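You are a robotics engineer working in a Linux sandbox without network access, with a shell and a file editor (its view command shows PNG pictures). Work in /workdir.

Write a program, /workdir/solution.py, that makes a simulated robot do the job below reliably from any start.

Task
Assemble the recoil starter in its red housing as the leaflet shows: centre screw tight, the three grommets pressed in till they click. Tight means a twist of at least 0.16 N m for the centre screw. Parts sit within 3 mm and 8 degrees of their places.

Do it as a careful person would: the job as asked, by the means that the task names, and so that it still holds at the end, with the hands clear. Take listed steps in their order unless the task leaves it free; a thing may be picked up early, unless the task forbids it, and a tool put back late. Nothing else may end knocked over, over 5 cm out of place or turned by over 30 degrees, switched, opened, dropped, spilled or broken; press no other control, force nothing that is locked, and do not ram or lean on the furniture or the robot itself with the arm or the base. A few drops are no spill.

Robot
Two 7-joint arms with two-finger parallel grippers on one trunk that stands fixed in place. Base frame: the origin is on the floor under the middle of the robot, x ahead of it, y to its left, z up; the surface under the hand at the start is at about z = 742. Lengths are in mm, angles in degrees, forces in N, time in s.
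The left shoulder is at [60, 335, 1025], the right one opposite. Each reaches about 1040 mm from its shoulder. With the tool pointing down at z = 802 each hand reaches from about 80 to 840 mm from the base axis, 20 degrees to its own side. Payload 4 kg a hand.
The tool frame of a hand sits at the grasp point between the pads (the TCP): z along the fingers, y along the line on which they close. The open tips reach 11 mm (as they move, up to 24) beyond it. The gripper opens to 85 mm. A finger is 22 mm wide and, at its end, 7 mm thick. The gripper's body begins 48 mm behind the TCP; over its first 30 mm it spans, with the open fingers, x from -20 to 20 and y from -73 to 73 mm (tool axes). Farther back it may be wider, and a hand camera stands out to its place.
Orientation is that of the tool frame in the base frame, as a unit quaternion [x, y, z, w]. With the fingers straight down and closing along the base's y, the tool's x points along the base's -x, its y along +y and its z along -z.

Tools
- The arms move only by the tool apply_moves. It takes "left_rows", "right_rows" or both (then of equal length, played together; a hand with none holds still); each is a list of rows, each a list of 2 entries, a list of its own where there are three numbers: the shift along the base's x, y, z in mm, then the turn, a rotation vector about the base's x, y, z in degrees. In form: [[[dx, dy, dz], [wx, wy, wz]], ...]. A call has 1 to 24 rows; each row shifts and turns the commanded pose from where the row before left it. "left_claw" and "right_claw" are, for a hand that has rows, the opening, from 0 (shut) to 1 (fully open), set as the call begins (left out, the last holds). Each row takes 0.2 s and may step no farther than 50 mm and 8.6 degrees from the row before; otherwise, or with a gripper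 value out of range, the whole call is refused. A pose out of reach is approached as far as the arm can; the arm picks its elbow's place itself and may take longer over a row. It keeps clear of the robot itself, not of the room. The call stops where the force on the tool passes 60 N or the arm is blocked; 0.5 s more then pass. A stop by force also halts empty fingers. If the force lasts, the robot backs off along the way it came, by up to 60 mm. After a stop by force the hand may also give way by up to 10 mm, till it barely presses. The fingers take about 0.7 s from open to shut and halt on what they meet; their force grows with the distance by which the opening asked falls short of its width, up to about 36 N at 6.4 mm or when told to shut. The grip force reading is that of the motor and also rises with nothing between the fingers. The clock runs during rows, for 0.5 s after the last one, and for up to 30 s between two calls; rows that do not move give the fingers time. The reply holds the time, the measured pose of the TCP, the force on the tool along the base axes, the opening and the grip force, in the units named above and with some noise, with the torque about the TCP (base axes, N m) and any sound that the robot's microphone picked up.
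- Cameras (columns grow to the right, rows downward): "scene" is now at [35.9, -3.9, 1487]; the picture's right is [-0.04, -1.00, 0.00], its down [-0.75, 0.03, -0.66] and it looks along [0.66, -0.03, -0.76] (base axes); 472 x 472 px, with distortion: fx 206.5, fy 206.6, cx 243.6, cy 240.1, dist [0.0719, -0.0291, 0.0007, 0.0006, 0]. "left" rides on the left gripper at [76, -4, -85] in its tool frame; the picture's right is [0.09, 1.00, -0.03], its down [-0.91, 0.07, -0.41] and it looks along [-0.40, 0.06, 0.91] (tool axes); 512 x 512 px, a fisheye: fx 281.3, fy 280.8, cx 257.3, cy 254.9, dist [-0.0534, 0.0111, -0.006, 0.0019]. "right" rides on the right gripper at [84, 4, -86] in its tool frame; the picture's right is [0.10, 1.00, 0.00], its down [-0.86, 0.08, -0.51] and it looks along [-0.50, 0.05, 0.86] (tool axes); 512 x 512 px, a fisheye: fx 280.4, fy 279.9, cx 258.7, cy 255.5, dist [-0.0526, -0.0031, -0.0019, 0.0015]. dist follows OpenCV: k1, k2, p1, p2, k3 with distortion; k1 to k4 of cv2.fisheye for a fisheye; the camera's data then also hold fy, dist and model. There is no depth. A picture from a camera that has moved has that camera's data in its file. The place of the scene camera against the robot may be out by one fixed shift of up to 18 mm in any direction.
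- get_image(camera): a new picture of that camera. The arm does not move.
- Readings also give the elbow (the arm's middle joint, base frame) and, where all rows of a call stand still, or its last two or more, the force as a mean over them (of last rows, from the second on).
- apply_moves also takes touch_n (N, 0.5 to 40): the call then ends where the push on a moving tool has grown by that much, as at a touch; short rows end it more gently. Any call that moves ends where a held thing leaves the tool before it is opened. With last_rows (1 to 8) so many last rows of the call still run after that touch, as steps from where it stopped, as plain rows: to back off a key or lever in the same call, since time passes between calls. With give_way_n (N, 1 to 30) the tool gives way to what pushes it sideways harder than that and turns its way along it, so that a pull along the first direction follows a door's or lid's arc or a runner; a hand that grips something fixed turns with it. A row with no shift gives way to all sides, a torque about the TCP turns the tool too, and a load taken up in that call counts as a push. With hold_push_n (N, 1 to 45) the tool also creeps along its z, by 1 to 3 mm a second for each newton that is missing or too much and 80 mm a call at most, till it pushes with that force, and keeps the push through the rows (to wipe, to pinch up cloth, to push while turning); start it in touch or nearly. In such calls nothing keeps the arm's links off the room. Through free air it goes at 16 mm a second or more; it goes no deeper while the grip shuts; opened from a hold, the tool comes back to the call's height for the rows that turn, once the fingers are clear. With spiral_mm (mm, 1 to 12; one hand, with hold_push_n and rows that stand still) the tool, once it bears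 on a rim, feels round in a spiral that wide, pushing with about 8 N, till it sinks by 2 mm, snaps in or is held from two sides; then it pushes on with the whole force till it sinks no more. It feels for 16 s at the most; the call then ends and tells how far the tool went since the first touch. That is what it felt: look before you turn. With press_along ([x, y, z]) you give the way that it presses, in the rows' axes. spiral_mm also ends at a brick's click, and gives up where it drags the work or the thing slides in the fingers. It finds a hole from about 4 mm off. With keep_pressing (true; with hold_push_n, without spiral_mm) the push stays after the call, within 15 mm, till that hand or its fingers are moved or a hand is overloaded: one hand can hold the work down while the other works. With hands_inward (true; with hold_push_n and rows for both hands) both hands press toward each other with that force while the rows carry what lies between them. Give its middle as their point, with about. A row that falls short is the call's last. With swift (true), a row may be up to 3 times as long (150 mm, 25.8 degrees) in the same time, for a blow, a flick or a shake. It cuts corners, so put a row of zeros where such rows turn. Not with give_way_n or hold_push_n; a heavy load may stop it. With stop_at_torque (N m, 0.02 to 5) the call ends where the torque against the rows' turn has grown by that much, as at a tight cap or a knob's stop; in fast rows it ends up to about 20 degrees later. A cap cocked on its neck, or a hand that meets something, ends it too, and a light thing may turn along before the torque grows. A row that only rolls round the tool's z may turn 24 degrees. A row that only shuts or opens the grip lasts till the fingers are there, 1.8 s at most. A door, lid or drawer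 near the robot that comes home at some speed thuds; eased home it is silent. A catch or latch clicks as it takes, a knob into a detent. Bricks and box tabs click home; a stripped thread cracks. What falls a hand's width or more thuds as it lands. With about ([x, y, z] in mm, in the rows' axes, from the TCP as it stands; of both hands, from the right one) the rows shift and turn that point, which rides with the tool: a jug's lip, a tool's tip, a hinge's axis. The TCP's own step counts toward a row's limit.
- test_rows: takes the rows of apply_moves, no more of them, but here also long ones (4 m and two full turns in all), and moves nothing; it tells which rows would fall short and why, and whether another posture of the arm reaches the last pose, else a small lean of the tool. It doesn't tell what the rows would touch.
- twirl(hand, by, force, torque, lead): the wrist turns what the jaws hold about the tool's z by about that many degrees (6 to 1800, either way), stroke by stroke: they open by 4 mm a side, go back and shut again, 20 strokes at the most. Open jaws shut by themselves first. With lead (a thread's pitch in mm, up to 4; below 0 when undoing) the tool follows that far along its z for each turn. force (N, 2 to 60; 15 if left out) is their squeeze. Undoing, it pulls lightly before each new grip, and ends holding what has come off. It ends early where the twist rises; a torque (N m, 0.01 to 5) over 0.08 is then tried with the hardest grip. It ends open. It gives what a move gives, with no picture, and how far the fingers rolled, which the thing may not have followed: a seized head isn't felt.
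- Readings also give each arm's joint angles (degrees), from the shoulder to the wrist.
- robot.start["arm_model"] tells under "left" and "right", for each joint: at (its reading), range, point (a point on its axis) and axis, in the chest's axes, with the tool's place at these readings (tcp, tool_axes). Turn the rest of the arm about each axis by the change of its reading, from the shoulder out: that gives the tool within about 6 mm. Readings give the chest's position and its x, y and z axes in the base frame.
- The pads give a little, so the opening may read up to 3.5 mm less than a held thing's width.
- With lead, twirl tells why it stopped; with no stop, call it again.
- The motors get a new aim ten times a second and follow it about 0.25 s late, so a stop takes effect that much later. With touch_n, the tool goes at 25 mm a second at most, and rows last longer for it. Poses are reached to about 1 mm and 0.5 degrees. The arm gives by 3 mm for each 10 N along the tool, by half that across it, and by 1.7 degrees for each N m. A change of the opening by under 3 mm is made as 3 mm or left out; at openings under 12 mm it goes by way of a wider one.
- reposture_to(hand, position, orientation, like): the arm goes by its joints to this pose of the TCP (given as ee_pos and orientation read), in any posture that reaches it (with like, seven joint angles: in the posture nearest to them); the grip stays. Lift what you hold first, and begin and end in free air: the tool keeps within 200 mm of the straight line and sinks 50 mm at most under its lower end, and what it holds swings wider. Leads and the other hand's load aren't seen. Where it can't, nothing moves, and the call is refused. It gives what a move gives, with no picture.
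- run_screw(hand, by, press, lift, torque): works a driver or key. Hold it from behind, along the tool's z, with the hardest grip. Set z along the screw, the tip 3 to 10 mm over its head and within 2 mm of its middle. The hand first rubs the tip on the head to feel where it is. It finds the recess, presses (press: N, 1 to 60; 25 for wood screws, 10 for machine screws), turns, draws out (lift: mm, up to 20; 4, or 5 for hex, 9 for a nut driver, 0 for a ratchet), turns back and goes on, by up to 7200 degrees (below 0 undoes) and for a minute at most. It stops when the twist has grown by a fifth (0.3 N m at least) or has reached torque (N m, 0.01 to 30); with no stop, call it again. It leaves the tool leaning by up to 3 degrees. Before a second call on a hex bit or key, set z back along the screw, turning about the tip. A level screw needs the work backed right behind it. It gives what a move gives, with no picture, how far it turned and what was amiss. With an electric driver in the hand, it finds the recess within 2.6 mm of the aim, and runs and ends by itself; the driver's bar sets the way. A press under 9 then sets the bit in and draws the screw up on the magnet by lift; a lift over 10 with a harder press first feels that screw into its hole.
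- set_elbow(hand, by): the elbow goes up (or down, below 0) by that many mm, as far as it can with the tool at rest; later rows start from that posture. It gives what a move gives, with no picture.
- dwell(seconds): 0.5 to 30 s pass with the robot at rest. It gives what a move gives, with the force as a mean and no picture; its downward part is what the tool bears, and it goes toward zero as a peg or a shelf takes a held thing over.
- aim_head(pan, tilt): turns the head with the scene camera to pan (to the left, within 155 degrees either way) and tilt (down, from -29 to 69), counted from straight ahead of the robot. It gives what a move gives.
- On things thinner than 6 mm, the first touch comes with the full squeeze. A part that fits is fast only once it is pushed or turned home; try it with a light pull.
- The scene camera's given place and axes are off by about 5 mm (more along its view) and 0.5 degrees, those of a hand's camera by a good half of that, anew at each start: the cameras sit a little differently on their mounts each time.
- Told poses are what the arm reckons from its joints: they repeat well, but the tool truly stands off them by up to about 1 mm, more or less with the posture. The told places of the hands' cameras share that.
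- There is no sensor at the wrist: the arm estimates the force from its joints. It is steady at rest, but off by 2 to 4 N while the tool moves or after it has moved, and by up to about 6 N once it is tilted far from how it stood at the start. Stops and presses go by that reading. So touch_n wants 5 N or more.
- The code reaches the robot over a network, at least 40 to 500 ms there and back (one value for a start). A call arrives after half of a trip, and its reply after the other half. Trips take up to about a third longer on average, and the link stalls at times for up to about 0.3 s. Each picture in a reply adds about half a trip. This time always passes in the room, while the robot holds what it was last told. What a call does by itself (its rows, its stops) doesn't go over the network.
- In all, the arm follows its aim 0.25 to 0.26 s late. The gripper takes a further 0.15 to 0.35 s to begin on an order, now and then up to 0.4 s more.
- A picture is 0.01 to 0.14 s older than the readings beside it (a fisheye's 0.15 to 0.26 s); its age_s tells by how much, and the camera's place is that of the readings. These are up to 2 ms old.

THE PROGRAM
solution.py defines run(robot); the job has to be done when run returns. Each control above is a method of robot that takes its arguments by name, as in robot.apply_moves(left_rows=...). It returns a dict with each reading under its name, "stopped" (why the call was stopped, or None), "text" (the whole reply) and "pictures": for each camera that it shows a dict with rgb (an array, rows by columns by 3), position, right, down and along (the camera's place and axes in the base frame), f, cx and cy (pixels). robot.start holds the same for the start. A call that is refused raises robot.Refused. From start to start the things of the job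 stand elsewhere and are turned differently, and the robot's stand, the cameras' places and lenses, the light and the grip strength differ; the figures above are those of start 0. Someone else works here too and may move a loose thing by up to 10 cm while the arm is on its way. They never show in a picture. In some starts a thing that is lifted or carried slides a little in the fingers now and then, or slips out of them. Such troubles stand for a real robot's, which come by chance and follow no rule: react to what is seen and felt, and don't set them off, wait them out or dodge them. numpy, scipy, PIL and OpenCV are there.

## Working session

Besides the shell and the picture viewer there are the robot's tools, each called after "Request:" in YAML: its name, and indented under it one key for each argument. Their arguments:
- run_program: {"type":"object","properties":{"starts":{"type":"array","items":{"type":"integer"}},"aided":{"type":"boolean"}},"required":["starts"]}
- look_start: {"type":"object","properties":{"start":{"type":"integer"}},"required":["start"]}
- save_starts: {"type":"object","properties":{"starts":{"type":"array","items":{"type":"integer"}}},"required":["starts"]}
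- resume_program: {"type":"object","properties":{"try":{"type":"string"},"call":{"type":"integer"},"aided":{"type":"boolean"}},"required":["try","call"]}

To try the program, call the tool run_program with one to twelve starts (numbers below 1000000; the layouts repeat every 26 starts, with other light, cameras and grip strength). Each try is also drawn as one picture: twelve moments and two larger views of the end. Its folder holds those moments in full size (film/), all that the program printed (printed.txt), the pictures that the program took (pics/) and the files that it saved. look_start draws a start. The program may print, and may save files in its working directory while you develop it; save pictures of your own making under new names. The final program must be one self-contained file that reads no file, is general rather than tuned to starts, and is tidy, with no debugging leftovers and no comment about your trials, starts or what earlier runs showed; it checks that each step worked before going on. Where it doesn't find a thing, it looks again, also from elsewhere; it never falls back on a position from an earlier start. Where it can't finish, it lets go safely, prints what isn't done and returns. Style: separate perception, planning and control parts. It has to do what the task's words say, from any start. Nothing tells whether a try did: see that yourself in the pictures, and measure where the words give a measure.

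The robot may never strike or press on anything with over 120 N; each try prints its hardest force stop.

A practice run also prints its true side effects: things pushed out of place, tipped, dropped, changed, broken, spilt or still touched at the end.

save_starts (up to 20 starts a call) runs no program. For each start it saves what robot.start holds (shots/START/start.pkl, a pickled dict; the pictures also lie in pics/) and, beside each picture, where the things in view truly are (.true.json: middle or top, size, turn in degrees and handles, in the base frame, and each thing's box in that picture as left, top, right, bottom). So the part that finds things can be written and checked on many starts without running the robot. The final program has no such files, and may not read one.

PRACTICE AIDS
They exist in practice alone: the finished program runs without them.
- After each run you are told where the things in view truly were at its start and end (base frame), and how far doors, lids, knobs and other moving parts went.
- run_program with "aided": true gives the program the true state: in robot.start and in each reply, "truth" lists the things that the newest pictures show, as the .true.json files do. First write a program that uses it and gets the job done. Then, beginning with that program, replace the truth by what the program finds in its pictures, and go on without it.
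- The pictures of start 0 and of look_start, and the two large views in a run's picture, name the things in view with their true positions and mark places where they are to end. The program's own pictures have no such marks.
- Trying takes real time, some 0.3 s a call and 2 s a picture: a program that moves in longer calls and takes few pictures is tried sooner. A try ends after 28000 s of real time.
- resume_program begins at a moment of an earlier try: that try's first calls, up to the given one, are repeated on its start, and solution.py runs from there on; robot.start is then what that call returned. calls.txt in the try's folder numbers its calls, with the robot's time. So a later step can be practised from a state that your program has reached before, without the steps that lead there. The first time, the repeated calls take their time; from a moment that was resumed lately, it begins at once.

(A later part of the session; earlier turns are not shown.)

```bash
cd /workdir && cat src/25_scene.py
```

```text
# =============================================================================
# Perception: finding and following the things on the bench
# =============================================================================

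BENCH_HEIGHT = 742.0
GRAIN = {HANDLE: 3.0, RIM: 2.5, TRAY: 4.0, PULLEY: 1.6, CASSETTE: 1.2, PLATE: 1.2}
FINE_GRAIN = 0.8
LEAST_SUPPORT = {HANDLE: 0.4, DRIVER: 0.4, RIM: 0.5, HOUSING: 0.45, TRAY: 0.55, CASSETTE: 0.45, PULLEY: 0.4, PLATE: 0.55,
                 GROMMET: 0.55, PAWL: 0.5, SHIM: 0.55, SPRING: 0.52, SCREW: 0.48}

# The leans in which a thing rests on a level face, and those in which it may rest against something.
STABLE = {CASSETTE: (0,), SHIM: (0,), PULLEY: (0,), PAWL: (0, 180, 86, -86), SPRING: (0, 90), PLATE: (0, 180),
          SCREW: (0, 63, 180), GROMMET: (0, 90, 180), DRIVER: (86.5,)}
PROPPED = {CASSETTE: (15, 35), SHIM: (20, 45), PULLEY: (12, 25), PAWL: (0, 180, 90, -90), SPRING: (25, 55),
           PLATE: (15, 35), SCREW: (35, 95, 145), GROMMET: (30, 65, 120)}


def resting(shape, scale, level, rotation=np.eye(3)):
    """The body over the origin, turned like this, with its lowest point at the level."""
    body = Body(shape, pose(rotation=rotation), scale)
    return body.moved(Z * (level - body.cloud[:, 2].min()))


def is_seen(body):
    """Tells whether the pictures bear the body out.  On its side, a small part shows fainter edges."""
    if body is None:
        return False
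    allowance = {SCREW: 0.55, GROMMET: 0.8}.get(body.shape, 1) if 50 < body.tilt < 130 else 1
    return body.support >= allowance * LEAST_SUPPORT[body.shape]


def nearest_views(views, point, count):
    seeing = [view for view in views if view.sees(point[None])[0]]
    return sorted(seeing, key=lambda view: norm(view.eye - point))[:count]


def mark_bearing(views, body, radius, height, weights, others=()):
    """The bearing on a circle round the body's axis at which a tone stands out from its neighbours."""
    points = body.point(radius * bearing(np.arange(360.0)) + height * Z)
    contrast = np.zeros(360)
    for view in views:
        seen = view.sees(points, others)
        tone = np.full(360, np.nan)
        tone[seen] = windows(view.tones @ weights, view.project(points[seen]), 0).ravel()
        tone = np.mean([np.roll(tone, k) for k in range(-3, 4)], 0)
        contrast += np.nan_to_num(tone - np.maximum(np.roll(tone, 12), np.roll(tone, -12)))
    return contrast


def orient(views, body, others=()):
    """Turns a nearly round body about its axis till its small features match the pictures."""
    if body.shape is CASSETTE:
        return body.spun(mark_bearing(views, body, 32.5, 11, Z - 150 * X, others).argmax() + 90)
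    if body.shape is HOUSING:
        return body.spun(120 * mark_bearing(views, body, 58, 25, Y - X, [body])[::120].argmax())
    if body.shape is RIM:
        return body.at(orient(views, replace(body, shape=LUGS)).frame)
    if body.shape in (LUGS, PULLEY):
        options = [body.spun(angle) for angle in np.arange(0, body.shape.period, 3.75) - body.shape.period / 2]
        return max(options, key=lambda option: sum(view.match(option, 0, others).item() for view in views))
    return body


def refine(views, body, spread, reach=4.0, others=()):
    """The body's pose by the pictures, from a guess that is up to reach mm off."""
    body = triangulate(views, body, reach, spread, others)
    body = fit(views, body, spread, reaches=(4, 3, 2.5, 2), others=others)
    return fit(views, orient(views, body, others), spread, reaches=(2.5, 2, 1.5, 1.5), others=others)


def locate(views, guesses, centre, radius, spread, known=(), others=(), count=4):
    """The likeliest pose of a thing within the radius, or None."""
    grain = GRAIN.get(guesses[0].shape, FINE_GRAIN)
    centre = np.array([centre[0], centre[1], guesses[0].middle[2]])
    rough = [body for view in views for body in search(view, guesses, centre, radius, grain, known)]
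    found = [refine(nearest_views(views, body.middle, 4), body, spread, 4 * grain, others)
             for body in distinct(rough, 3 * grain, count)]
    return max(found, key=lambda body: body.support, default=None)


def evidence(views, body, others=()):
    """Like the support, but it favours the pose that explains more edges."""
    return (body.support - 0.2) * np.sqrt(sum(len(view.outline(body, others)[0]) for view in views))


def identify(views, guesses, spread, others):
    """The pose that best explains the pictures, from guesses at how a thing is turned where it lies."""
    reach, options = 7 * GRAIN.get(guesses[0].shape, FINE_GRAIN), []
    for guess in guesses:
        body = triangulate(views, guess, reach, spread, others)
        options.append(replace(body, support=np.mean([view.match(body, 1, others).max() for view in views])))
    found = [refine(views, body, spread, 1, others) for body in distinct(options, 0.5, 7)]
    return max(found, key=lambda body: evidence(views, body, others))


def changes(views, earlier, centre, radius, count):
    """The spots, level with the centre, where all the views show edges and the earlier ones showed none."""
    steps = np.arange(-radius, radius, 1.0)
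    points = centre + np.stack(np.meshgrid(steps, steps, [0]), -1)[:, :, 0]

    def edginess(view):
        strength = cv2.remap(abs(view.edge_directions), (view.project(points) + MARGIN).astype(np.float32), None, 1)
        seen = view.sees(points.reshape(-1, 3)).reshape(strength.shape)
        return np.where(seen, cv2.GaussianBlur(strength, (0, 0), 4), np.nan)

    now, before = (np.array([edginess(view) for view in group]) for group in (views, earlier))
    change = np.nan_to_num(np.fmin.reduce(now) - 1.5 * np.fmin.reduce(before)) * (np.isfinite(now).sum(0) > 1)
    peaks = change * (change == cv2.dilate(change, np.ones((17, 17))))
    return list(points.reshape(-1, 3)[np.argsort(-peaks, axis=None)[:count]])


def in_fingers(view, body):
    """The pose of a held thing by its own hand's view.  It may have slid along the pads."""
    axes, long = view.tool[:3, :3], body.shape is DRIVER
    kept = fit([view], body, (1, 1.5, 0.5, 1, 2, 1) if long else (1, 0.5, 0.3, 0.5, 2, 3), axes)
    turns = product([0], np.linspace(-14, 14, 19 if long else 5), range(-18, 19, 3) if body.shape.period else [0])
    starts = [slide(view, kept.at(turned(kept.frame, axes @ angles, tips(view.tool))), 10) for angles in turns]
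    slid = max((fit([view], kept, (3, 0.5, 0.5, 1, 10, 10), axes, start=start) for start in distinct(starts, 0.7, 4)),
               key=lambda option: option.support)
    print('  in hand', round(kept.support, 2), round(slid.support, 2), (slid.middle - kept.middle) @ axes, turn_vector(slid.frame @ inv(kept.frame)) @ axes)  #D
    return slid if 1 - slid.support < 0.8 * (1 - kept.support) else kept


class Scene:
    """What is known of the bench: the housing, the tray, the loose things and the fitted parts."""

    def __init__(self):
        self.housing = self.tray = None
        self.loose = []
        self.seated = []
        self.decoys = []
        self.record = []
        self.surveyed = []

    @property
    def floor(self):
        return self.housing.position[2] if self.housing else BENCH_HEIGHT

    @property
    def fitted(self):
        return self.contents(self.housing)

    def contents(self, housing):
        return [part.carried(housing.frame) for part in self.seated]

    def bodies(self, *without):
        return [body for body in (self.housing, self.tray, *self.fitted, *self.loose)
                if body is not None and body not in without]

    def parts(self, shape):
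        return [part for part in self.loose if part.shape is shape]

    def find_housing(self, views):
        scales = [self.housing.scale] if self.housing else (0.9, 0.96, 1.02, 1.08)
        guesses = [resting(RIM, scale, self.floor).spun(yaw) for scale in scales for yaw in (0, 40, 80)]
        spread = (10, 10, 2, 0, 0, 10) if self.housing else (10, 10, 10, 0, 0, 10, 5)
        rim = locate(views, guesses, np.mean([view.eye for view in views], 0), 350, spread, count=2)
        if rim is not None:
            near = nearest_views(views, rim.middle, 4)
            rims = [refine(near, replace(rim, scale=rim.scale * change), spread, others=self.contents(rim))
                    for change in ([1] if self.housing else (0.95, 0.975, 1, 1.025, 1.05))]
            rim = max(rims, key=lambda body: body.support)
            print('  find housing', rim.position, round(rim.scale, 3), round(rim.support, 2))  #D
        if is_seen(rim):
            self.housing = orient(views, replace(rim, shape=HOUSING))
        return is_seen(rim)

    def find_tray(self, views):
        guesses = [resting(TRAY, self.housing.scale, self.floor).spun(yaw) for yaw in range(0, 360, 5)]
        tray = locate(views, guesses, self.housing.position, 330, (10, 10, 2, 0, 0, 5), [self.housing])
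        self.tray = tray if is_seen(tray) else self.tray
        print('  find tray', tray and (tray.position, round(tray.support, 2)))  #D

    def laid_out(self, shape):
        """The poses in which a part can have been laid out, over the origin."""
        scale, top = self.housing.scale, self.floor + 10 * self.housing.scale
        if shape in (CASSETTE, PULLEY, PLATE):
            return [resting(shape, scale, self.floor)]
        if shape is PAWL:
            return [resting(shape, scale, top).spun(yaw) for yaw in range(0, 360, 15)]
        if shape is SHIM:
            rib = self.tray.frame[:3, 0]
            return [resting(shape, scale, top + 8 * scale),
                    *(resting(shape, scale, top, turn(rib * lean)) for lean in (-26, -17, 0, 17, 26))]
        return [resting(shape, scale, top + rise * scale) for rise in ((0, 4.8) if shape is SCREW else (0,))]

    def find_laid_out(self, views, shape, centre, radius):
        self.add(locate(views, self.laid_out(shape), centre, radius, self.spread(shape),
                        [self.housing, *self.loose], self.bodies()))

    def level_under(self, point):
        """The height of the uppermost known face under a point."""
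        plumb = point * (1, 1, 0) + np.arange(self.floor, point[2], 0.5)[:, None] * Z
        inside = np.any([body.shape.distance(body.local(plumb)) < 0 for body in self.bodies()], 0)
        return plumb[inside, 2].max(initial=self.floor)

    def fallen(self, shape, leans, spot):
        """The part at this spot, with each of these leans in each direction."""
        level = self.level_under(spot + 5 * Z)
        bodies = [resting(shape, self.housing.scale, level, turn(Z * yaw) @ turn(Y * lean)) for lean in leans
                  for yaw in range(0, 360, 20 if lean % 180 > 50 or shape is PAWL else 45 if lean % 180 else 360)]
        return [body.moved((spot - body.middle) * (1, 1, 0)) for body in bodies]

    def identify(self, views, shape, spot):
        """How the part lies at this spot: in a stable pose, unless another one fits clearly better."""
        others = self.bodies()
        stable = identify(views, self.fallen(shape, STABLE[shape], spot), (5, 5, 1, 0.2, 0.2, 10), others)
        propped = identify(views, [guess.moved(spot - guess.middle) for guess in self.fallen(shape, PROPPED[shape], spot)],
                           (5, 5, 5, 12, 12, 12), others)
        return propped if propped.support > max(stable.support + 0.1, LEAST_SUPPORT[shape]) else stable

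    def novelty(self, views, part):
        """How much better the views bear the part out than those of the survey; zero if it cannot lie there."""
        others = self.bodies()
        gap = min(part.cloud[:, 2].min() - self.floor, *(body.shape.distance(body.local(part.cloud)).min() for body in others))
        second = sorted(support([view], part, others) for view in views)[-2]
        taken = any(norm(body.middle - part.middle) < 7 for body in (*self.loose, *self.decoys))
        if abs(gap) > 4 or second < 0.6 * part.support or taken or not is_seen(part):
            return 0.0
        if any(norm(body.middle - part.middle) < body.shape.radius + 8 for body in self.surveyed):
            return part.support - 0.15
        earlier = refine(nearest_views(self.record, part.middle, 3), part, (1.5, 1.5, 1.5, 0, 0, 0), 2, others)
        return part.support - earlier.support

    def find_stray(self, views, shape, centre, radius):
        """Looks for a part that may lie any way up, on the bench, on the tray or in the housing."""
        grain, others = GRAIN.get(shape, FINE_GRAIN), self.bodies()
        known = [*self.loose, *self.decoys, *(part for part in self.fitted if part.shape is shape)]
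        areas = [(np.append(centre[:2], self.floor + 10), radius)]
        if norm((self.housing.position - centre)[:2]) < radius + 60:
            areas.append((self.housing.point(Z * (38 if len(self.seated) > 2 else 22)), 70))
        rough = []
        for (middle, extent), view in product(areas, views):
            guesses = self.fallen(shape, {*STABLE[shape], PROPPED[shape][0]}, middle)
            rough += distinct(search(view, [guess.moved(middle - guess.middle) for guess in guesses],
                                     middle, extent, grain, known), 3 * grain, 12)
        rough = [fit(views, triangulate(views, body, 7 * grain, (6, 6, 12), others), (4, 4, 4, 8, 8, 8),
                     reaches=(3, 2, 1.5), others=others) for body in rough]
        spots = changes(views, self.record, *areas[0], 3) if shape is SCREW else []
        most = len(spots) + 3
        for body in sorted(rough, key=lambda body: -evidence(views, body, others)):
            if len(spots) < most and all(norm(body.middle - spot) > 10 * grain for spot in spots):
                spots.append(body.middle)
        found = [self.identify(views, shape, spot) for spot in spots]
        print('  stray', *[(*b.middle.round().astype(int).tolist(), round(b.tilt), round(float(b.support), 2), round(float(self.novelty(views, b)), 2)) for b in found])  #D
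        novelty, part = max(((self.novelty(views, part), part) for part in found), key=lambda pair: pair[0])
        if novelty > 0.2:
            self.add(part)

    def find_driver(self, views, centre, radius):
        guesses = [replace(resting(DRIVER, 1.0, self.floor - 1, turn(Z * yaw) @ turn(Y * lean)), shape=HANDLE)
                   for lean in STABLE[DRIVER] for yaw in range(0, 360, 10)]
        handle = locate(views, guesses, centre, radius, (5, 5, 3, 3, 3, 4, 4))
        if handle is not None:
            self.add(fit(views, replace(handle, shape=DRIVER), (2, 2, 2, 1, 1, 1, 1), others=self.bodies()))

    def add(self, part):
        """Enters a loose thing, if the pictures bear it out, and gives it back."""
        if part: print('  see', part.shape.name[-6:], part.position, round(part.tilt), round(part.yaw), round(part.support, 2))  #D
        if not is_seen(part):
            return None
        if part.shape is PULLEY and abs(wrap(part.yaw - self.housing.yaw)) > 90:
            part = part.spun(180)
        self.loose.append(part)
        return part

    def follow_part(self, views, part):
        """Updates a loose thing and the tray by close views.  Gives None if the thing has gone."""
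        if self.tray and self.tray.shape.distance(self.tray.local(part.middle)) < 40:
            tray = refine(views, self.tray, (2, 2, 2, 0.3, 0.3, 1), 3, self.loose)
            self.tray = tray if is_seen(tray) else self.tray
        self.loose.remove(part)
        spread = self.spread(part.shape) if part.tilt < 5 else (3, 3, 2, 8, 8, 6)
        return self.add(refine(views, part, spread, 6, self.bodies()))

    def follow_housing(self, views):
        """Updates the housing's pose.  Tells whether it is still about where it was."""
        depth = 2 if len(views) > 1 else 0.1
        level = self.housing.at(pose(self.housing.position, turn(Z * self.housing.yaw)))
        moved = triangulate(views, level, 6, (5, 5, depth), self.fitted)
        spun = moved.at(orient(views, replace(moved, shape=LUGS)).frame)
        housing = max((fit(views, start, (3, 3, depth, 0.2, 0.2, 4), reaches=(5, 4, 3, 2, 1.5, 1.5),
                           others=self.contents(start)) for start in distinct([moved, spun], 1, 2)),
                      key=lambda body: body.support)
        print('  housing', housing.position - self.housing.position, round(wrap(housing.yaw - self.housing.yaw), 1), round(housing.support, 2))  #D
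        if is_seen(housing):
            self.housing = housing
        return is_seen(housing)

    def follow_pulley(self, views):
        """Updates the pulley's pose.  Gives its turn in the housing."""
        index = [part.shape for part in self.seated].index(PULLEY)
        fitted = self.fitted
        pulley = fit(views, fitted.pop(index), (0.5, 0.5, 0.3, 0.1, 0.1, 4), others=[self.housing, *fitted])
        self.seated[index] = pulley.carried(inv(self.housing.frame))
        print('  pulley', self.seated[index].position, round(self.seated[index].yaw, 1), round(pulley.support, 2))  #D
        return self.seated[index].yaw

    def seat(self, step):
        """The part of this step as it is to sit."""
        base = next(body for body in (self.housing, *self.fitted) if body.shape is step.base)
        return Body(step.shape, pose(base.point(step.place), base.frame[:3, :3]), base.scale).spun(step.yaw)

    def sits(self, views, step):
        """Tells whether the views show the part of this step in its seat."""
        seat = self.seat(step)
        part = refine(views, seat, (2, 2, 4, 2, 2, 5), 5, self.bodies())
        offset = seat.local(part.position)
        spin = wrap(part.yaw - seat.yaw, step.shape.period) if step.shape.period else 0
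        print('  sits', offset, round(part.tilt, 1), round(spin, 1), round(part.support, 2))  #D
        return (part.support > 0.7 * LEAST_SUPPORT[step.shape] and norm(offset[:2]) < 2.2 and offset[2] < 2.6
                and part.tilt < 8 and abs(spin) < 8)

    def enter(self, step):
        self.seated.append(self.seat(step).carried(inv(self.housing.frame)))

    @staticmethod
    def spread(shape):
        tilt = {SHIM: 8, SCREW: 1.5, GROMMET: 1.5}.get(shape, 0.3)
        return 3, 3, 2, tilt, tilt, 6
```

```bash
cd /workdir && cat src/30_planning.py src/40_control.py
```

```text
# =============================================================================
# Planning: what an arm reaches, and how the fingers keep clear of things
# =============================================================================

DOWN = np.diag([-1.0, 1.0, -1.0])
MOST_LEAN = 63.0
MOST_COST = 150.0
BENCH_FRONT = 430.0
DRIVER_SLANT = 38.0
DRIVER_OPENING = 44.0


def attitude(yaw, pitch=0.0):
    """A tool's rotation: fingers down, pitched away from the camera's side, and yawed."""
    return turn(Z * yaw) @ turn(-Y * pitch) @ DOWN


def tips(tool):
    return transform(tool, 24 * Z)


def raised(tool, height):
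    """The pose, lifted if need be till the fingertips are at this height."""
    return shifted(tool, Z * max(0, height - tips(tool)[2]))


def separation(a, b):
    """Distance between two poses, with a degree counted as a millimetre."""
    return np.hypot(norm((a - b)[:3, 3]), norm(turn_vector(a @ inv(b))))


class Reach:
    """How far one arm stretches and how far its wrist rolls."""

    def __init__(self, start, side):
        model = start["arm_model"][side]
        joints = np.array(model["point"])
        self.shoulder = joints[1] + start["chest position"]
        self.span = norm(joints[3] - joints[1]) + norm(joints[5] - joints[3]) - 14
        self.hand_length = norm(model["tcp"] - joints[5])
        self.sense = 1 if side == "left" else -1

    def spare(self, tool):
        """How much farther the wrist could go from the shoulder."""
        return self.span - norm(transform(tool, -Z * self.hand_length) - self.shoulder)

    def split(self, tool):
        """The tool's lean, and its yaw counted without passing the wrist's stop."""
        lean = swing(-Z, tool[:3, 2])
        yaw = azimuth(turn(-lean) @ -tool[:3, 0])
        middle = azimuth(tool[:3, 3] - self.shoulder) + self.sense * 145
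        return lean, middle + wrap(yaw - middle)

    def roll(self, tool):
        """How far the wrist is rolled from where the camera faces the shoulder."""
        return self.sense * (self.split(tool)[1] - azimuth(tool[:3, 3] - self.shoulder))

    def leaned(self, tool, pivot=None):
        """The pose itself, or leaned toward the shoulder by as little as brings it within reach."""
        pivot = tips(tool) if pivot is None else pivot
        axis = unit(np.cross(pivot - self.shoulder, Z))
        for _ in range(200):
            if self.spare(tool) >= 0:
                break
            tool = turned(tool, 0.25 * axis, pivot)
        return tool

    def effort(self, tool):
        """How awkward a pose is for the arm."""
        roll = self.roll(tool)
        if not -10 < roll < 305:
            return np.inf
        camera_ahead, spare = max(0, tool[0, 0]), self.spare(tool)
        return ((max(0, -spare, spare - 400) / 9) ** 2 + (angle_between(-Z, tool[:3, 2]) / 14) ** 2
                + ((roll - 40) / 170) ** 2 + camera_ahead * max(0, tool[0, 3] - 620) / 30)

    def path(self, a, b, step):
        (lean_a, yaw_a), (lean_b, yaw_b) = self.split(a), self.split(b)
        shift = (b - a)[:3, 3]
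        count = int(max(norm(shift) / step, (abs(yaw_b - yaw_a) + norm(lean_b - lean_a)) / 8.4)) + 1
        return [pose(a[:3, 3] + t * shift, turn(lean_a + t * (lean_b - lean_a)) @ attitude(yaw_a + t * (yaw_b - yaw_a)))
                for t in np.arange(1, count + 1) / count]


@dataclass(frozen=True, eq=False)
class Pinch:
    """A way to hold a part.

    The pads touch on either side of the centre, and their tips reach depth mm beyond it.  They may
    let go from slack mm above the part's seat.  With bears, the tips press down while they shut.
    """
    centre: np.ndarray
    width: float
    depth: float
    yaw: float = 0.0
    cost: float = 0.0
    slack: float = 0.0
    offsets: tuple = (0, 4, -4, 7, -7)
    bears: bool = False

    def grips(self, part):
        """Yields the tool's pose in the part's frame, the play of the open jaws, and a cost."""
        pitches = [0] if self.bears else sorted(np.arange(-150, 151, 7.5), key=abs)
        for pitch, offset, play in product(pitches, self.offsets, (5,) if self.bears else (9, 5)):
            if abs(abs(pitch) - part.tilt) < MOST_LEAN:
                grip = (pose(self.centre * part.scale, attitude(self.yaw, pitch))
                        @ pose((offset, 0, self.depth * part.scale - tip_reach(self.width * part.scale))))
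                yield grip, play, self.cost + ((offset - self.offsets[0]) / 6) ** 2 + (9 - play) / 2


PINCHES = {
    CASSETTE: [Pinch(8 * Z, 58, 2.7, yaw, abs(yaw - 90) / 40) for yaw in (90, 70, 110, 45, 135, 270)],
    SHIM: [*(Pinch(0.8 * Z, 30, depth, cost=cost, slack=12) for depth, cost in ((3.8, 0), (2.8, 1), (1.8, 4), (0.8, 12))),
           Pinch(0.8 * Z, 30, -1, cost=40, slack=12, bears=True)],
    PULLEY: [Pinch(15 * Z, 56, 3, yaw) for yaw in (0, 30, 60, 85, 140, 180, 240)],
    PAWL: [Pinch(10 * Y + 3.75 * Z, 7, 2.2, 90, slack=3.5, offsets=(-7, -8.5)),
           Pinch(10 * Y + 3.75 * Z, 7, 2.2, 270, cost=10, slack=3.5, offsets=(7, 8.5)),
           *(Pinch(1.24 * X + 6.43 * Y + 3.75 * Z, 23.6, 2, yaw, cost=30) for yaw in (-11, 169))],
    SPRING: [Pinch(4 * Z, 21.4, 2, slack=1)],
    PLATE: [Pinch(4.5 * Z, 54, 2.5)],
    SCREW: [Pinch(11.6 * Z, 17, 4, slack=1), Pinch(11.6 * Z, 17, 2.5, cost=2, slack=1),
            Pinch(12.9 * Z, 10, 0, cost=10, slack=1, offsets=(0,), bears=True)],
    GROMMET: [Pinch(12 * Z, 13, 2.5, slack=2), Pinch(12 * Z, 13, 1, cost=3, slack=2)],
}


@dataclass(frozen=True, eq=False)
class Grasp:
    """A planned hold: the tool's poses for picking and for placing, and the jaws' widths."""
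    cost: float
    pick: np.ndarray = None
    place: np.ndarray = None
    width: float = 0.0
    opening: float = 0.0
    slack: float = 0.0
    bears: bool = False
    detour: bool = False


class Surroundings:
    """The things round a part that the hand has to keep clear of."""

    def __init__(self, part, others, floor):
        self.part, self.floor = part, floor
        self.others = [other for other in others if other.shape.distance(other.local(part.middle)) < 120]
        cloud = np.concatenate([np.zeros((0, 3)), *(other.cloud for other in self.others)])
        self.cloud = cloud[(norm(cloud - part.middle, axis=1) < 55) | (np.arange(len(cloud)) % 5 == 0)]

    def clearance(self, tool, grip, width, opening):
        """The least gap round the hand while its jaws move between the two widths."""
        own = transform(inv(grip), self.part.shape.edges[:, 0] * self.part.scale)
        points = np.concatenate([transform(inv(tool), self.cloud), own[abs(own[:, 1]) > width / 2 + 0.3]])
        points[:, 1] = abs(points[:, 1])
        centres, halves = np.concatenate([hand_boxes(width), hand_boxes(opening), WRIST_BOXES], 1)
        beyond = abs(points[:, None] - centres) - halves
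        gaps = norm(np.maximum(beyond, 0), axis=2) + np.minimum(beyond.max(2), 0)
        corners = (centres + halves * CORNERS[:, None]).reshape(-1, 3)
        corners = transform(tool, np.concatenate([corners, corners * (1, -1, 1)]))
        return min(gaps.min(initial=np.inf), corners[:, 2].min() - self.floor,
                   *(other.shape.distance(other.local(corners)).min() for other in self.others))

    def frames(self, pinch):
        """The poses of the part that are as good as each other."""
        return [self.part.spun(spin).frame for spin in ((0,) if self.part.shape.period else range(0, 360, 10))]

    def best_tool(self, reach, pinch, grip, play, limit):
        """The cheapest tool pose that has the part in this grip, with its cost."""
        width, best = pinch.width * self.part.scale, None
        tools = [tool for tool in self.frames(pinch) @ grip if -tool[2, 2] > np.cos(np.radians(MOST_LEAN))]
        for effort, tool in sorted(((reach.effort(tool), tool) for tool in tools), key=lambda pair: pair[0]):
            if effort >= limit:
                break
            cost = effort + 12 * np.exp(-self.clearance(tool, grip, width, width + play) / 0.7)
            if cost < limit:
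                limit, best = cost, tool
        return (np.inf if best is None else limit), best


class Seat(Surroundings):
    """The surroundings of a part where it is to be fitted."""

    def frames(self, pinch):
        return [shifted(frame, pinch.slack * Z) for frame in super().frames(pinch)]


class FreeSpot(Surroundings):
    """Room on the bench where a part can be set down upright or, from upside down, on its side."""

    def __init__(self, part, others, floor):
        def merit(spot):
            gap = min(other.shape.distance(other.local(spot + 5 * Z)) for other in others)
            return min(gap, part.shape.radius + 50) - 0.1 * norm(spot - part.middle) - 0.3 * max(0, spot[0] - 540)

        centre = others[0].position
        spots = [centre + radius * bearing(angle) for radius in (110, 140, 170) for angle in range(75, 286, 15)]
        spot = max((spot for spot in spots if spot[0] > BENCH_FRONT), key=merit)
        super().__init__(part.moved(spot - part.middle), others, floor)

    def frames(self, pinch):
        part, frames = self.part, []
        for lean, yaw in product((0,) if part.tilt < 100 else (82, -82), range(0, 360, 30)):
            body = resting(part.shape, part.scale, self.floor + 1, turn(Z * yaw) @ turn(lean * bearing(pinch.yaw + 90)))
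            frames.append(shifted(body.frame, (part.middle - body.middle) * (1, 1, 0)))
        return frames


def plan_grasp(reach, source, target):
    """The cheapest grasp that takes the part from one of the surroundings to the other."""
    part, best = source.part, Grasp(MOST_COST)
    for pinch in PINCHES[part.shape]:
        width = pinch.width * part.scale
        for grip, play, cost in pinch.grips(part):
            tools = []
            for surroundings in (source, target):
                if cost < best.cost:
                    extra, tool = surroundings.best_tool(reach, pinch, grip, play, best.cost - cost)
                    cost += extra
                    tools.append(tool)
            if cost < best.cost:
                best = Grasp(cost, *tools, width, width + play, pinch.slack, pinch.bears)
    return Grasp(np.inf) if best.pick is None else best


def plan_fitting(reach, scene, part, step, detour_cost):
    """The grasp that takes the part to its seat or, where that is too awkward, to a free spot first."""
    others = scene.bodies(part)
    source = Surroundings(part, others, scene.floor)
    direct = plan_grasp(reach, source, Seat(scene.seat(step), others, scene.floor))
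    if direct.cost < detour_cost:
        return direct
    aside = plan_grasp(reach, source, FreeSpot(part, others, scene.floor))
    return min(direct, replace(aside, cost=aside.cost + detour_cost, detour=True), key=lambda grasp: grasp.cost)


def second_viewpoint(reach, near):
    """A reachable pose from which the camera sees the spot under the near pose from another side."""
    ahead = unit(-near[:3, 0] * (1, 1, 0))
    side = np.cross(Z, ahead)
    options = [shifted(near, a * ahead + b * side) for a, b in ((70, 0), (50, 40), (50, -40), (0, 60), (0, -60))]
    return max(options, key=lambda tool: min(0, reach.spare(tool)))


def placing_pose(reach, load, seat, planned, lead):
    """The tool pose, near the planned one, that has the held part in line with its seat."""
    spins = np.arange(0, 360, load.shape.period or 1)
    tool = min((seat.spun(spin).frame @ inv(load.frame) for spin in spins), key=lambda t: separation(t, planned))
    return shifted(reach.leaned(shifted(tool, lead * Z), seat.position + lead * Z), -lead * Z)


def driver_grip(reach, driver, slant, most_roll):
    """The tool pose that takes a lying screwdriver by its handle, at a slant to its axis, or None.

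    The hand is rolled toward the shoulder, away from what stands behind, by as little as brings it within reach.
    """
    along = unit(driver.axis * (1, 1, 0))
    handle = driver.point(160 * Z)
    upright = pose(handle, turn(swing(along, driver.axis)) @ attitude(azimuth(along), slant - 90))
    sense = np.sign(np.cross(along, Z) @ (reach.shoulder - handle))
    corners = CORNERS * (8, DRIVER_OPENING / 2 + 6, 0) + Z * tip_reach(32)
    for roll in range(8, most_roll + 1, 2):
        tool = turned(upright, driver.axis * sense * roll, handle)
        depth = transform(tool, corners)[:, 2].min() - (handle[2] - 13 * driver.scale)
        tool = tool @ pose(Z * depth / -tool[2, 2])
        if reach.spare(tool) > 0 and reach.effort(tool) < np.inf:
            return tool
    return None


def handy_place(reach, driver, others):
    """The nearest pose on the bench, no farther back, in which the screwdriver can be taken for work."""
    def rear(body):
        return body.cloud[:, 0].max()

    moves = product(range(0, 121, 8), (0, -40, 40), range(-180, 180, 5))
    for pull, aside, spin in sorted(moves, key=lambda m: max(np.hypot(m[0], m[1]) / 50, abs(m[2]) / 30)):
        moved = driver.at(turned(driver.frame, spin * Z, driver.middle)).moved((-pull, aside, 0))
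        spine = moved.point(np.outer(np.arange(0, 201, 10), Z))
        gaps = np.min([other.shape.distance(other.local(spine)) for other in others], 0)
        if (rear(moved) <= max(rear(driver), 740) and gaps.min() > 4 and gaps[13:].min() > 36
                and driver_grip(reach, moved, DRIVER_SLANT, 12) is not None):
            return moved
    return None


def driving_pose(load, point, yaw):
    """The tool pose that stands the held screwdriver upright with its tip at the point."""
    rotation = attitude(yaw, DRIVER_SLANT)
    rotation = turn(swing(rotation @ load.axis, Z)) @ rotation
    return pose(point - rotation @ load.position, rotation)


def driving_sweep(reach, load, point):
    """The first and the last yaw of a clockwise stroke with the screwdriver."""
    last = azimuth(point - reach.shoulder) - 22
    return max(yaw for yaw in last + np.arange(0, 131, 5) if reach.spare(driving_pose(load, point, yaw)) > 3), last


def pressing_poses(presser, holder, housing, grommet):
    """Tool poses, well apart, for shut fingers on a grommet and for the other hand's on the housing's rim."""
    def options(reach, points, leans):
        for point, lean, roll in product(points, leans, (0, 45, 90)):
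            yaw = azimuth(point - reach.shoulder) + reach.sense * roll
            tool = reach.leaned(pose(point, turn(-X * reach.sense * lean) @ attitude(yaw)) @ pose(-24 * Z))
            yield tool, transform(tool, HAND_BALLS[:, :3]), reach.effort(tool)

    def cost(pair):
        (_, a, effort_a), (_, b, effort_b) = pair
        gap = (norm(a[:, None] - b, axis=2) - HAND_BALLS[:, 3:] - HAND_BALLS[:, 3]).min()
        return 3 * effort_a + effort_b + 40 * np.exp(-gap / 15)

    ear = azimuth(housing.local(grommet.position))
    rim = housing.point(53.5 * bearing(ear + np.array([92, 150, 180, 210, 268])) + 28 * Z)
    best = min(product(options(presser, [grommet.point(16 * Z)], (0, 5)), options(holder, rim, (0, 10, 20))), key=cost)
    return best[0][0], best[1][0]


@dataclass(frozen=True, eq=False)
class Step:
    """A step of the leaflet: the part goes to a place on its base, and begins to engage lead mm above it."""
    shape: Shape
    base: Shape
    place: np.ndarray
    lead: float
    yaw: float = 0.0


# The screw is first stood in the post; it is home when the top of its flange is at this height.
FLANGE_HOME = 46.5
STACK = [Step(CASSETTE, HOUSING, 4 * Z, 40),
         Step(SHIM, HOUSING, 15 * Z, 29),
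         Step(PULLEY, HOUSING, 16.6 * Z, 27.4),
         Step(PAWL, PULLEY, 19 * Z + PIN * X, 7),
         Step(PAWL, PULLEY, 19 * Z - PIN * X, 7, yaw=180),
         Step(SPRING, HOUSING, 35.6 * Z, 8.4),
         Step(PLATE, HOUSING, 44 * Z, 2),
         Step(SCREW, HOUSING, 41.2 * Z, 4.8)]
MOUNTS = [Step(GROMMET, HOUSING, ear + 21.2 * Z, 6.8) for ear in EARS]


# =============================================================================
# Control: the moves of one arm
# =============================================================================

FULL_OPENING = 85.0
TOUCH = 6.0


class Trouble(Exception):
    """Something did not go as planned."""


class Dropped(Trouble):
    """The held part has left the fingers."""


class Arm:
    """One arm with its hand and camera.

    aim is the commanded pose, tool the measured one, and load the held part in the tool frame.
    """

    def __init__(self, robot, side):
        self.robot, self.side = robot, side
        self.reach = Reach(robot.start, side)
        self.sounds = []
        self.read(robot.start)
        self.aim = self.tool
        self.load = None
        self.idle_force = 0.0
        self.mounts = []
        self.correction = np.eye(4)

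    @property
    def held(self):
        return self.load.carried(self.tool)

    @property
    def probe(self):
        """The hand's working point in the tool frame, with z pointing back up: the fingertips or the driver's tip."""
        return self.load.frame if self.load and self.load.shape is DRIVER else pose(24 * Z, DOWN)

    @property
    def point(self):
        return (self.tool @ self.probe)[:3, 3]

    @property
    def push(self):
        return self.force[2] - self.idle_force

    @property
    def wrist_play(self):
        """How far the wrist's joints are from their stops."""
        ranges = np.array(self.robot.start["arm_model"][self.side]["range"])
        return (ranges[4:, 1] - np.abs(self.reply[self.side + "_joint angles"][4:])).min()

    def read(self, reply):
        self.reply = reply
        self.tool = pose(reply[self.side + "_ee_pos"],
                         Rotation.from_quat(reply[self.side + "_orientation"]).as_matrix())
        self.width = reply[self.side + "_width"]
        self.force = np.array(reply[self.side + "_contact_force"])
        self.torque = np.array(reply[self.side + "_wrist_torque"])
        self.sounds += [line for line in reply["text"].splitlines() if line.startswith("heard")]

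    def play(self, frames, opening=None, **options):
        """Runs through these commanded poses, one a row.  Tells whether the move was stopped."""
        if opening is not None:
            options[self.side + "_claw"] = float(np.clip(opening / FULL_OPENING, 0, 1))
        while frames:
            chunk = [self.aim, *frames[:24]]
            rows = [[(b - a)[:3, 3].tolist(), turn_vector(b @ inv(a)).tolist()] for a, b in zip(chunk, chunk[1:])]
            try:
                self.read(self.robot.apply_moves(**{self.side + "_rows": rows}, **options))
            except self.robot.Refused as refusal:
                raise Trouble(f"a move was refused ({refusal})") from refusal
            self.aim, frames = chunk[-1], frames[24:]
            reason = self.reply["stopped"]
            if reason:
                self.aim = self.tool
                if "left the tool" not in reason:
                    return True
                if self.load:
                    raise Dropped(f"the {self.load.shape.name} slipped out of the fingers")
                row = min(range(1, len(chunk)), key=lambda k: separation(chunk[k], self.tool))
                frames = self.reach.path(self.aim, chunk[row], 20) + chunk[row + 1:] + frames
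        return False

    def move(self, *targets, step=40.0, rest=0, opening=None, **options):
        frames = [self.aim]
        for target in targets:
            frames += self.reach.path(frames[-1], target, step)
        return self.play(frames[1:] + frames[-1:] * rest, opening, **options)

    def wait(self, rows=3, opening=None):
        self.play([self.aim] * rows, opening)

    def travel(self, target, height, opening=None):
        """Goes to the target, with the fingertips at least this high on the way."""
        way = [self.reach.leaned(frame) for frame in (raised(self.aim, height), raised(target, height), target)]
        if self.move(*way, step=20 if self.load else 40, rest=2, opening=opening):
            raise Trouble(f"the {self.side} arm was stopped on its way")

    def settle(self, target, tolerance):
        """Comes down on the target again and again, allowing for the joints' friction, till it is met."""
        aim = target
        for slack in (1, 1, 1.2, 1.5, 2):
            self.move(shifted(aim, 6 * Z), step=15)
            self.move(aim, step=2, rest=2)
            miss = self.point - (target @ self.probe)[:3, 3]
            if norm(miss) > 8:
                raise Trouble(f"the {self.side} arm does not get to its place")
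            if norm(miss[:2]) < slack * tolerance:
                break
            aim = shifted(aim, -0.85 * miss)
        return miss

    def lower(self, height, step=2.0):
        """Lowers the tool till it is at this height.  Tells whether it touched something before."""
        self.idle_force = self.force[2]
        for _ in range(3):
            left = self.tool[2, 3] - height
            if abs(left) < 0.3:
                break
            if self.move(shifted(self.aim, -left * Z), step=step, rest=1, touch_n=TOUCH) or self.push > TOUCH:
                return True
        return False

    def bear(self, push, spot, spin=0.0):
        """Takes one step toward pressing on the spot with this force, turning clockwise about the working point."""
        shift = 0.5 * (spot - self.point)
        shift[2] = np.clip((self.push - push) / 2.8, -3, 3)
        spun = self.aim @ self.probe @ pose(rotation=turn(-spin * Z)) @ inv(self.probe)
        self.move(shifted(spun, shift), step=6 if spin else 1.5, rest=1)

    def press(self, push):
        """Presses down with this force where the hand touches.  Gives that spot."""
        spot = self.point
        for _ in range(8):
            if self.push > push - 2.5 or self.point[2] < spot[2] - 6:
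                break
            self.bear(push, spot)
        return spot

    def lift_off(self, distance):
        """Takes the push off and rises by the distance."""
        height = self.tool[2, 3] + distance
        self.rise(distance + max(self.push, 0) / 2, step=4, rest=1)
        if self.tool[2, 3] < height - 2:
            self.rise(height - self.tool[2, 3], rest=1)
        self.aim = self.tool

    def rise(self, distance, step=8.0, rest=0):
        self.move(self.reach.leaned(shifted(self.aim, distance * Z)), step=step, rest=rest)

    def release(self, opening):
        """Opens the fingers to this width, and wider if they still squeeze something."""
        self.load = None
        self.wait(5, max(opening, self.width + 3.2))
        if self.reply[self.side + "_grip_force"] > 4:
            self.wait(5, self.width + 5)

    def look(self):
        picture = self.robot.get_image(camera=self.side)["pictures"][self.side]
        axes = np.array([picture["right"], picture["down"], picture["along"]], float).T
        told = pose(picture["position"], Rotation.from_matrix(axes).as_matrix())
        self.mounts.append(inv(self.tool) @ told)
        mount = np.median(self.mounts, 0)
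        mount = pose(mount[:3, 3], Rotation.from_matrix(mount[:3, :3]).as_matrix())
        tool = told @ inv(mount)
        view = View(picture, tool @ self.correction @ mount, tool, self.width)
        view.held = [self.load.carried(tool)] if self.load else []
        return view

    def calibrate(self, views):
        """Corrects the camera's told place by where these views show the finger pads."""
        change = inv(pad_error(views))
        self.correction = change @ self.correction
        for view in views:
            view.camera = view.tool @ change @ inv(view.tool) @ view.camera
```

```bash
cd /workdir && cat dev/util.py dev/dbg.py dev/ed.py dev/s1.py dev/exp9.py; ls runs | tail -20
```

```text
def extra(r): return [l for l in r['text'].split('\n') if not l.startswith(('left_','right_','left j','right j','time','chest','head'))]
def tr(r,*names): return [(t['name'][-7:],t['centre'],t['yaw'],t['tilt']) for t in r.get('truth',[]) if any(n in t['name'] for n in names)]
def final_views(job):
    if job.scene.housing is None: return
    arm=job.use(job.arms[0]); h=job.scene.housing
    for a in (40,220):
        yaw=wrap(h.yaw+a+180-100)+100
        yaw=np.clip(yaw,-35,235)
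        arm.travel(pose(h.position+(0,0,105),attitude(yaw)),job.clear_height,85); arm.look()
import builtins as _b
def print(*a):
    with open('dbg.txt','a') as f: _b.print(*a,file=f)
    if not str(a[0]).startswith(('  ','==')): _b.print(str(a[0])[:110])

# ---- development wrapper ----
import pickle as _pk, json as _js
class _Rec:
    def __init__(s,robot): s._r=robot; s.start=robot.start; s.Refused=robot.Refused; s.log=[('start',{},robot.start)]
    def __getattr__(s,n):
        f=getattr(s._r,n)
        def g(**kw):
            r=f(**kw); s.log.append((n,kw,r)); return r
        return g
_run=run
def run(robot):
    rec=_Rec(robot); np.set_printoptions(precision=1,suppress=True,linewidth=200,legacy='1.25')
    try: _run(rec)
    finally:
        for n,kw,r in rec.log:
            for p in r.get('pictures',{}).values():
                if 'rgb' in p: p['png']=cv2.imencode('.png',p.pop('rgb'))[1]
        _pk.dump(rec.log,open('log.pkl','wb'))
def sub(f,a,b):
    import glob
    f=glob.glob(f'/workdir/src/{f}*')[0]
    s=open(f).read(); assert s.count(a)==1,(f,s.count(a),a); open(f,'w').write(s.replace(a,b))
def between(f,a,b,new):
    """replace from the start of a up to the start of b"""
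    import glob
    f=glob.glob(f'/workdir/src/{f}*')[0]
    s=open(f).read(); assert s.count(a)==1,(f,s.count(a),a); i=s.index(a); j=s.index(b,i+1) if b else len(s)
    open(f,'w').write(s[:i]+new+s[j:])
from off import *
import core
SH={s.name:s for s in (CASSETTE,SHIM,PULLEY,PAWL,SPRING,PLATE,SCREW,GROMMET,TRAY,HOUSING,DRIVER)}
out=[]
core.print=lambda *a: out.append(a)
ims=[]
for run in sys.argv[2].split(','):
    V,log=runviews('025_start'+run); recs=pickle.load(open(f'/workdir/runs/025_start{run}/recs.pkl','rb')); found=[]; used=[]
    for name,spot,k,bodies in recs:
        sc=Scene(); B=[Body(SH[n],f,s) for n,f,s in bodies]; sc.housing,sc.tray,sc.loose=B[0],B[1],B[2:]+found
        sc.record=list(V.values())[:9]; sc.surveyed=truth_bodies(log[0][2]['truth'],1)[1:]
        vs=[V[i] for i in V if i>=k][:3]; n=len(sc.loose); t0=time.time(); out.clear()
        if len(sys.argv)>3 and sys.argv[3] not in name: continue
        sc.find_stray(vs,SH[name],spot,128)
        b=sc.loose[-1] if len(sc.loose)>n else None
        ts=[t for v in vs for t in v.truth if name in t['name'] and all(norm(t['centre']-o.middle)>9 for o in sc.loose[:n] if o.shape is SH[name])]
        t=min(ts,key=lambda t:norm((t['centre']-(b.middle if b else spot))[:2])) if ts else dict(centre=spot,tilt=-1)
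        ok=b is not None and norm(t['centre']-b.middle)<9 and abs(t['tilt']%(180 if 'n spring' in name else 360)-b.tilt)<12
        print(run,name[-7:],np.round(t['centre']),t['tilt'],'OK ' if ok else 'BAD',*(sorted(out[0][1:],key=lambda o:-o[-1])[:2] if ok else out[0][1:]),round(time.time()-t0))
        if b is not None and norm(t['centre']-b.middle)<9: found.append(b)
        ims.append(draw(vs[0],[b] if b else [],crop=(t['centre'],int(SH[name].radius*1.2+22)),size=200,label=run+name[-5:]+' OK'*int(ok)))
save(f'/tmp/s{sys.argv[1]}.png',ims,9)

def run(robot):
    job=Job(robot); job.survey(); sc=job.scene; rng=np.random.default_rng(int(robot.start['left_ee_pos'][0]))
    import copy; recs=[]
    for part in sorted(sc.loose,key=lambda p:p.shape.radius):
        try:
            others=sc.bodies(part); arm=job.use(job.arms[int(part.position[1]<sc.housing.position[1])])
            plan=lambda p:plan_grasp(arm.reach,Surroundings(p,sc.bodies(p),sc.floor),FreeSpot(p,sc.bodies(p),sc.floor))
            g=plan(part)
            part=job.follow_part(job.study(shifted(g.pick,25*Z),g.opening+25),part)
            job.grip(part,plan(part))
            a=raised(arm.aim,job.clear_height); d=(sc.housing.position-a[:3,3])*(1,1,0); f=rng.uniform(0,.75)
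            arm.travel(shifted(a,f*d),job.clear_height); arm.load=None
            arm.move(shifted(a,f*d+50*unit(d)),step=14,rest=3,opening=arm.width+12)
            spot=a[:3,3]+f*d+30*unit(d)
            k=len(robot.log)
            for o in ((15,42),(15,-42),(-50,0)): job.look_down(spot+(*o,0),115)
            recs.append((part.shape.name,spot,k,[(b.shape.name,b.frame,b.scale) for b in sc.bodies()]))
            t=min([t for t in robot.log[-1][2]['truth'] if part.shape.name in t['name']],key=lambda t:norm((t['centre']-spot)[:2]))
            print('  drop',part.shape.name,np.round(t['centre']-spot)[:2],round(t['centre'][2]-sc.floor),t['tilt'])
        except (Trouble,ValueError,TypeError) as e:
            print('  fail',e); job.recover()
    _pk.dump(recs,open('recs.pkl','wb'))
014_start53
015_start53
016_start53
017_start53
018_start53
019_start53
020_start53
021_start53
022_start0
022_start5
023_start0
023_start5
023_start6
024_start0
024_start5
024_start6
025_start1
025_start2
025_start7
025_start8
```

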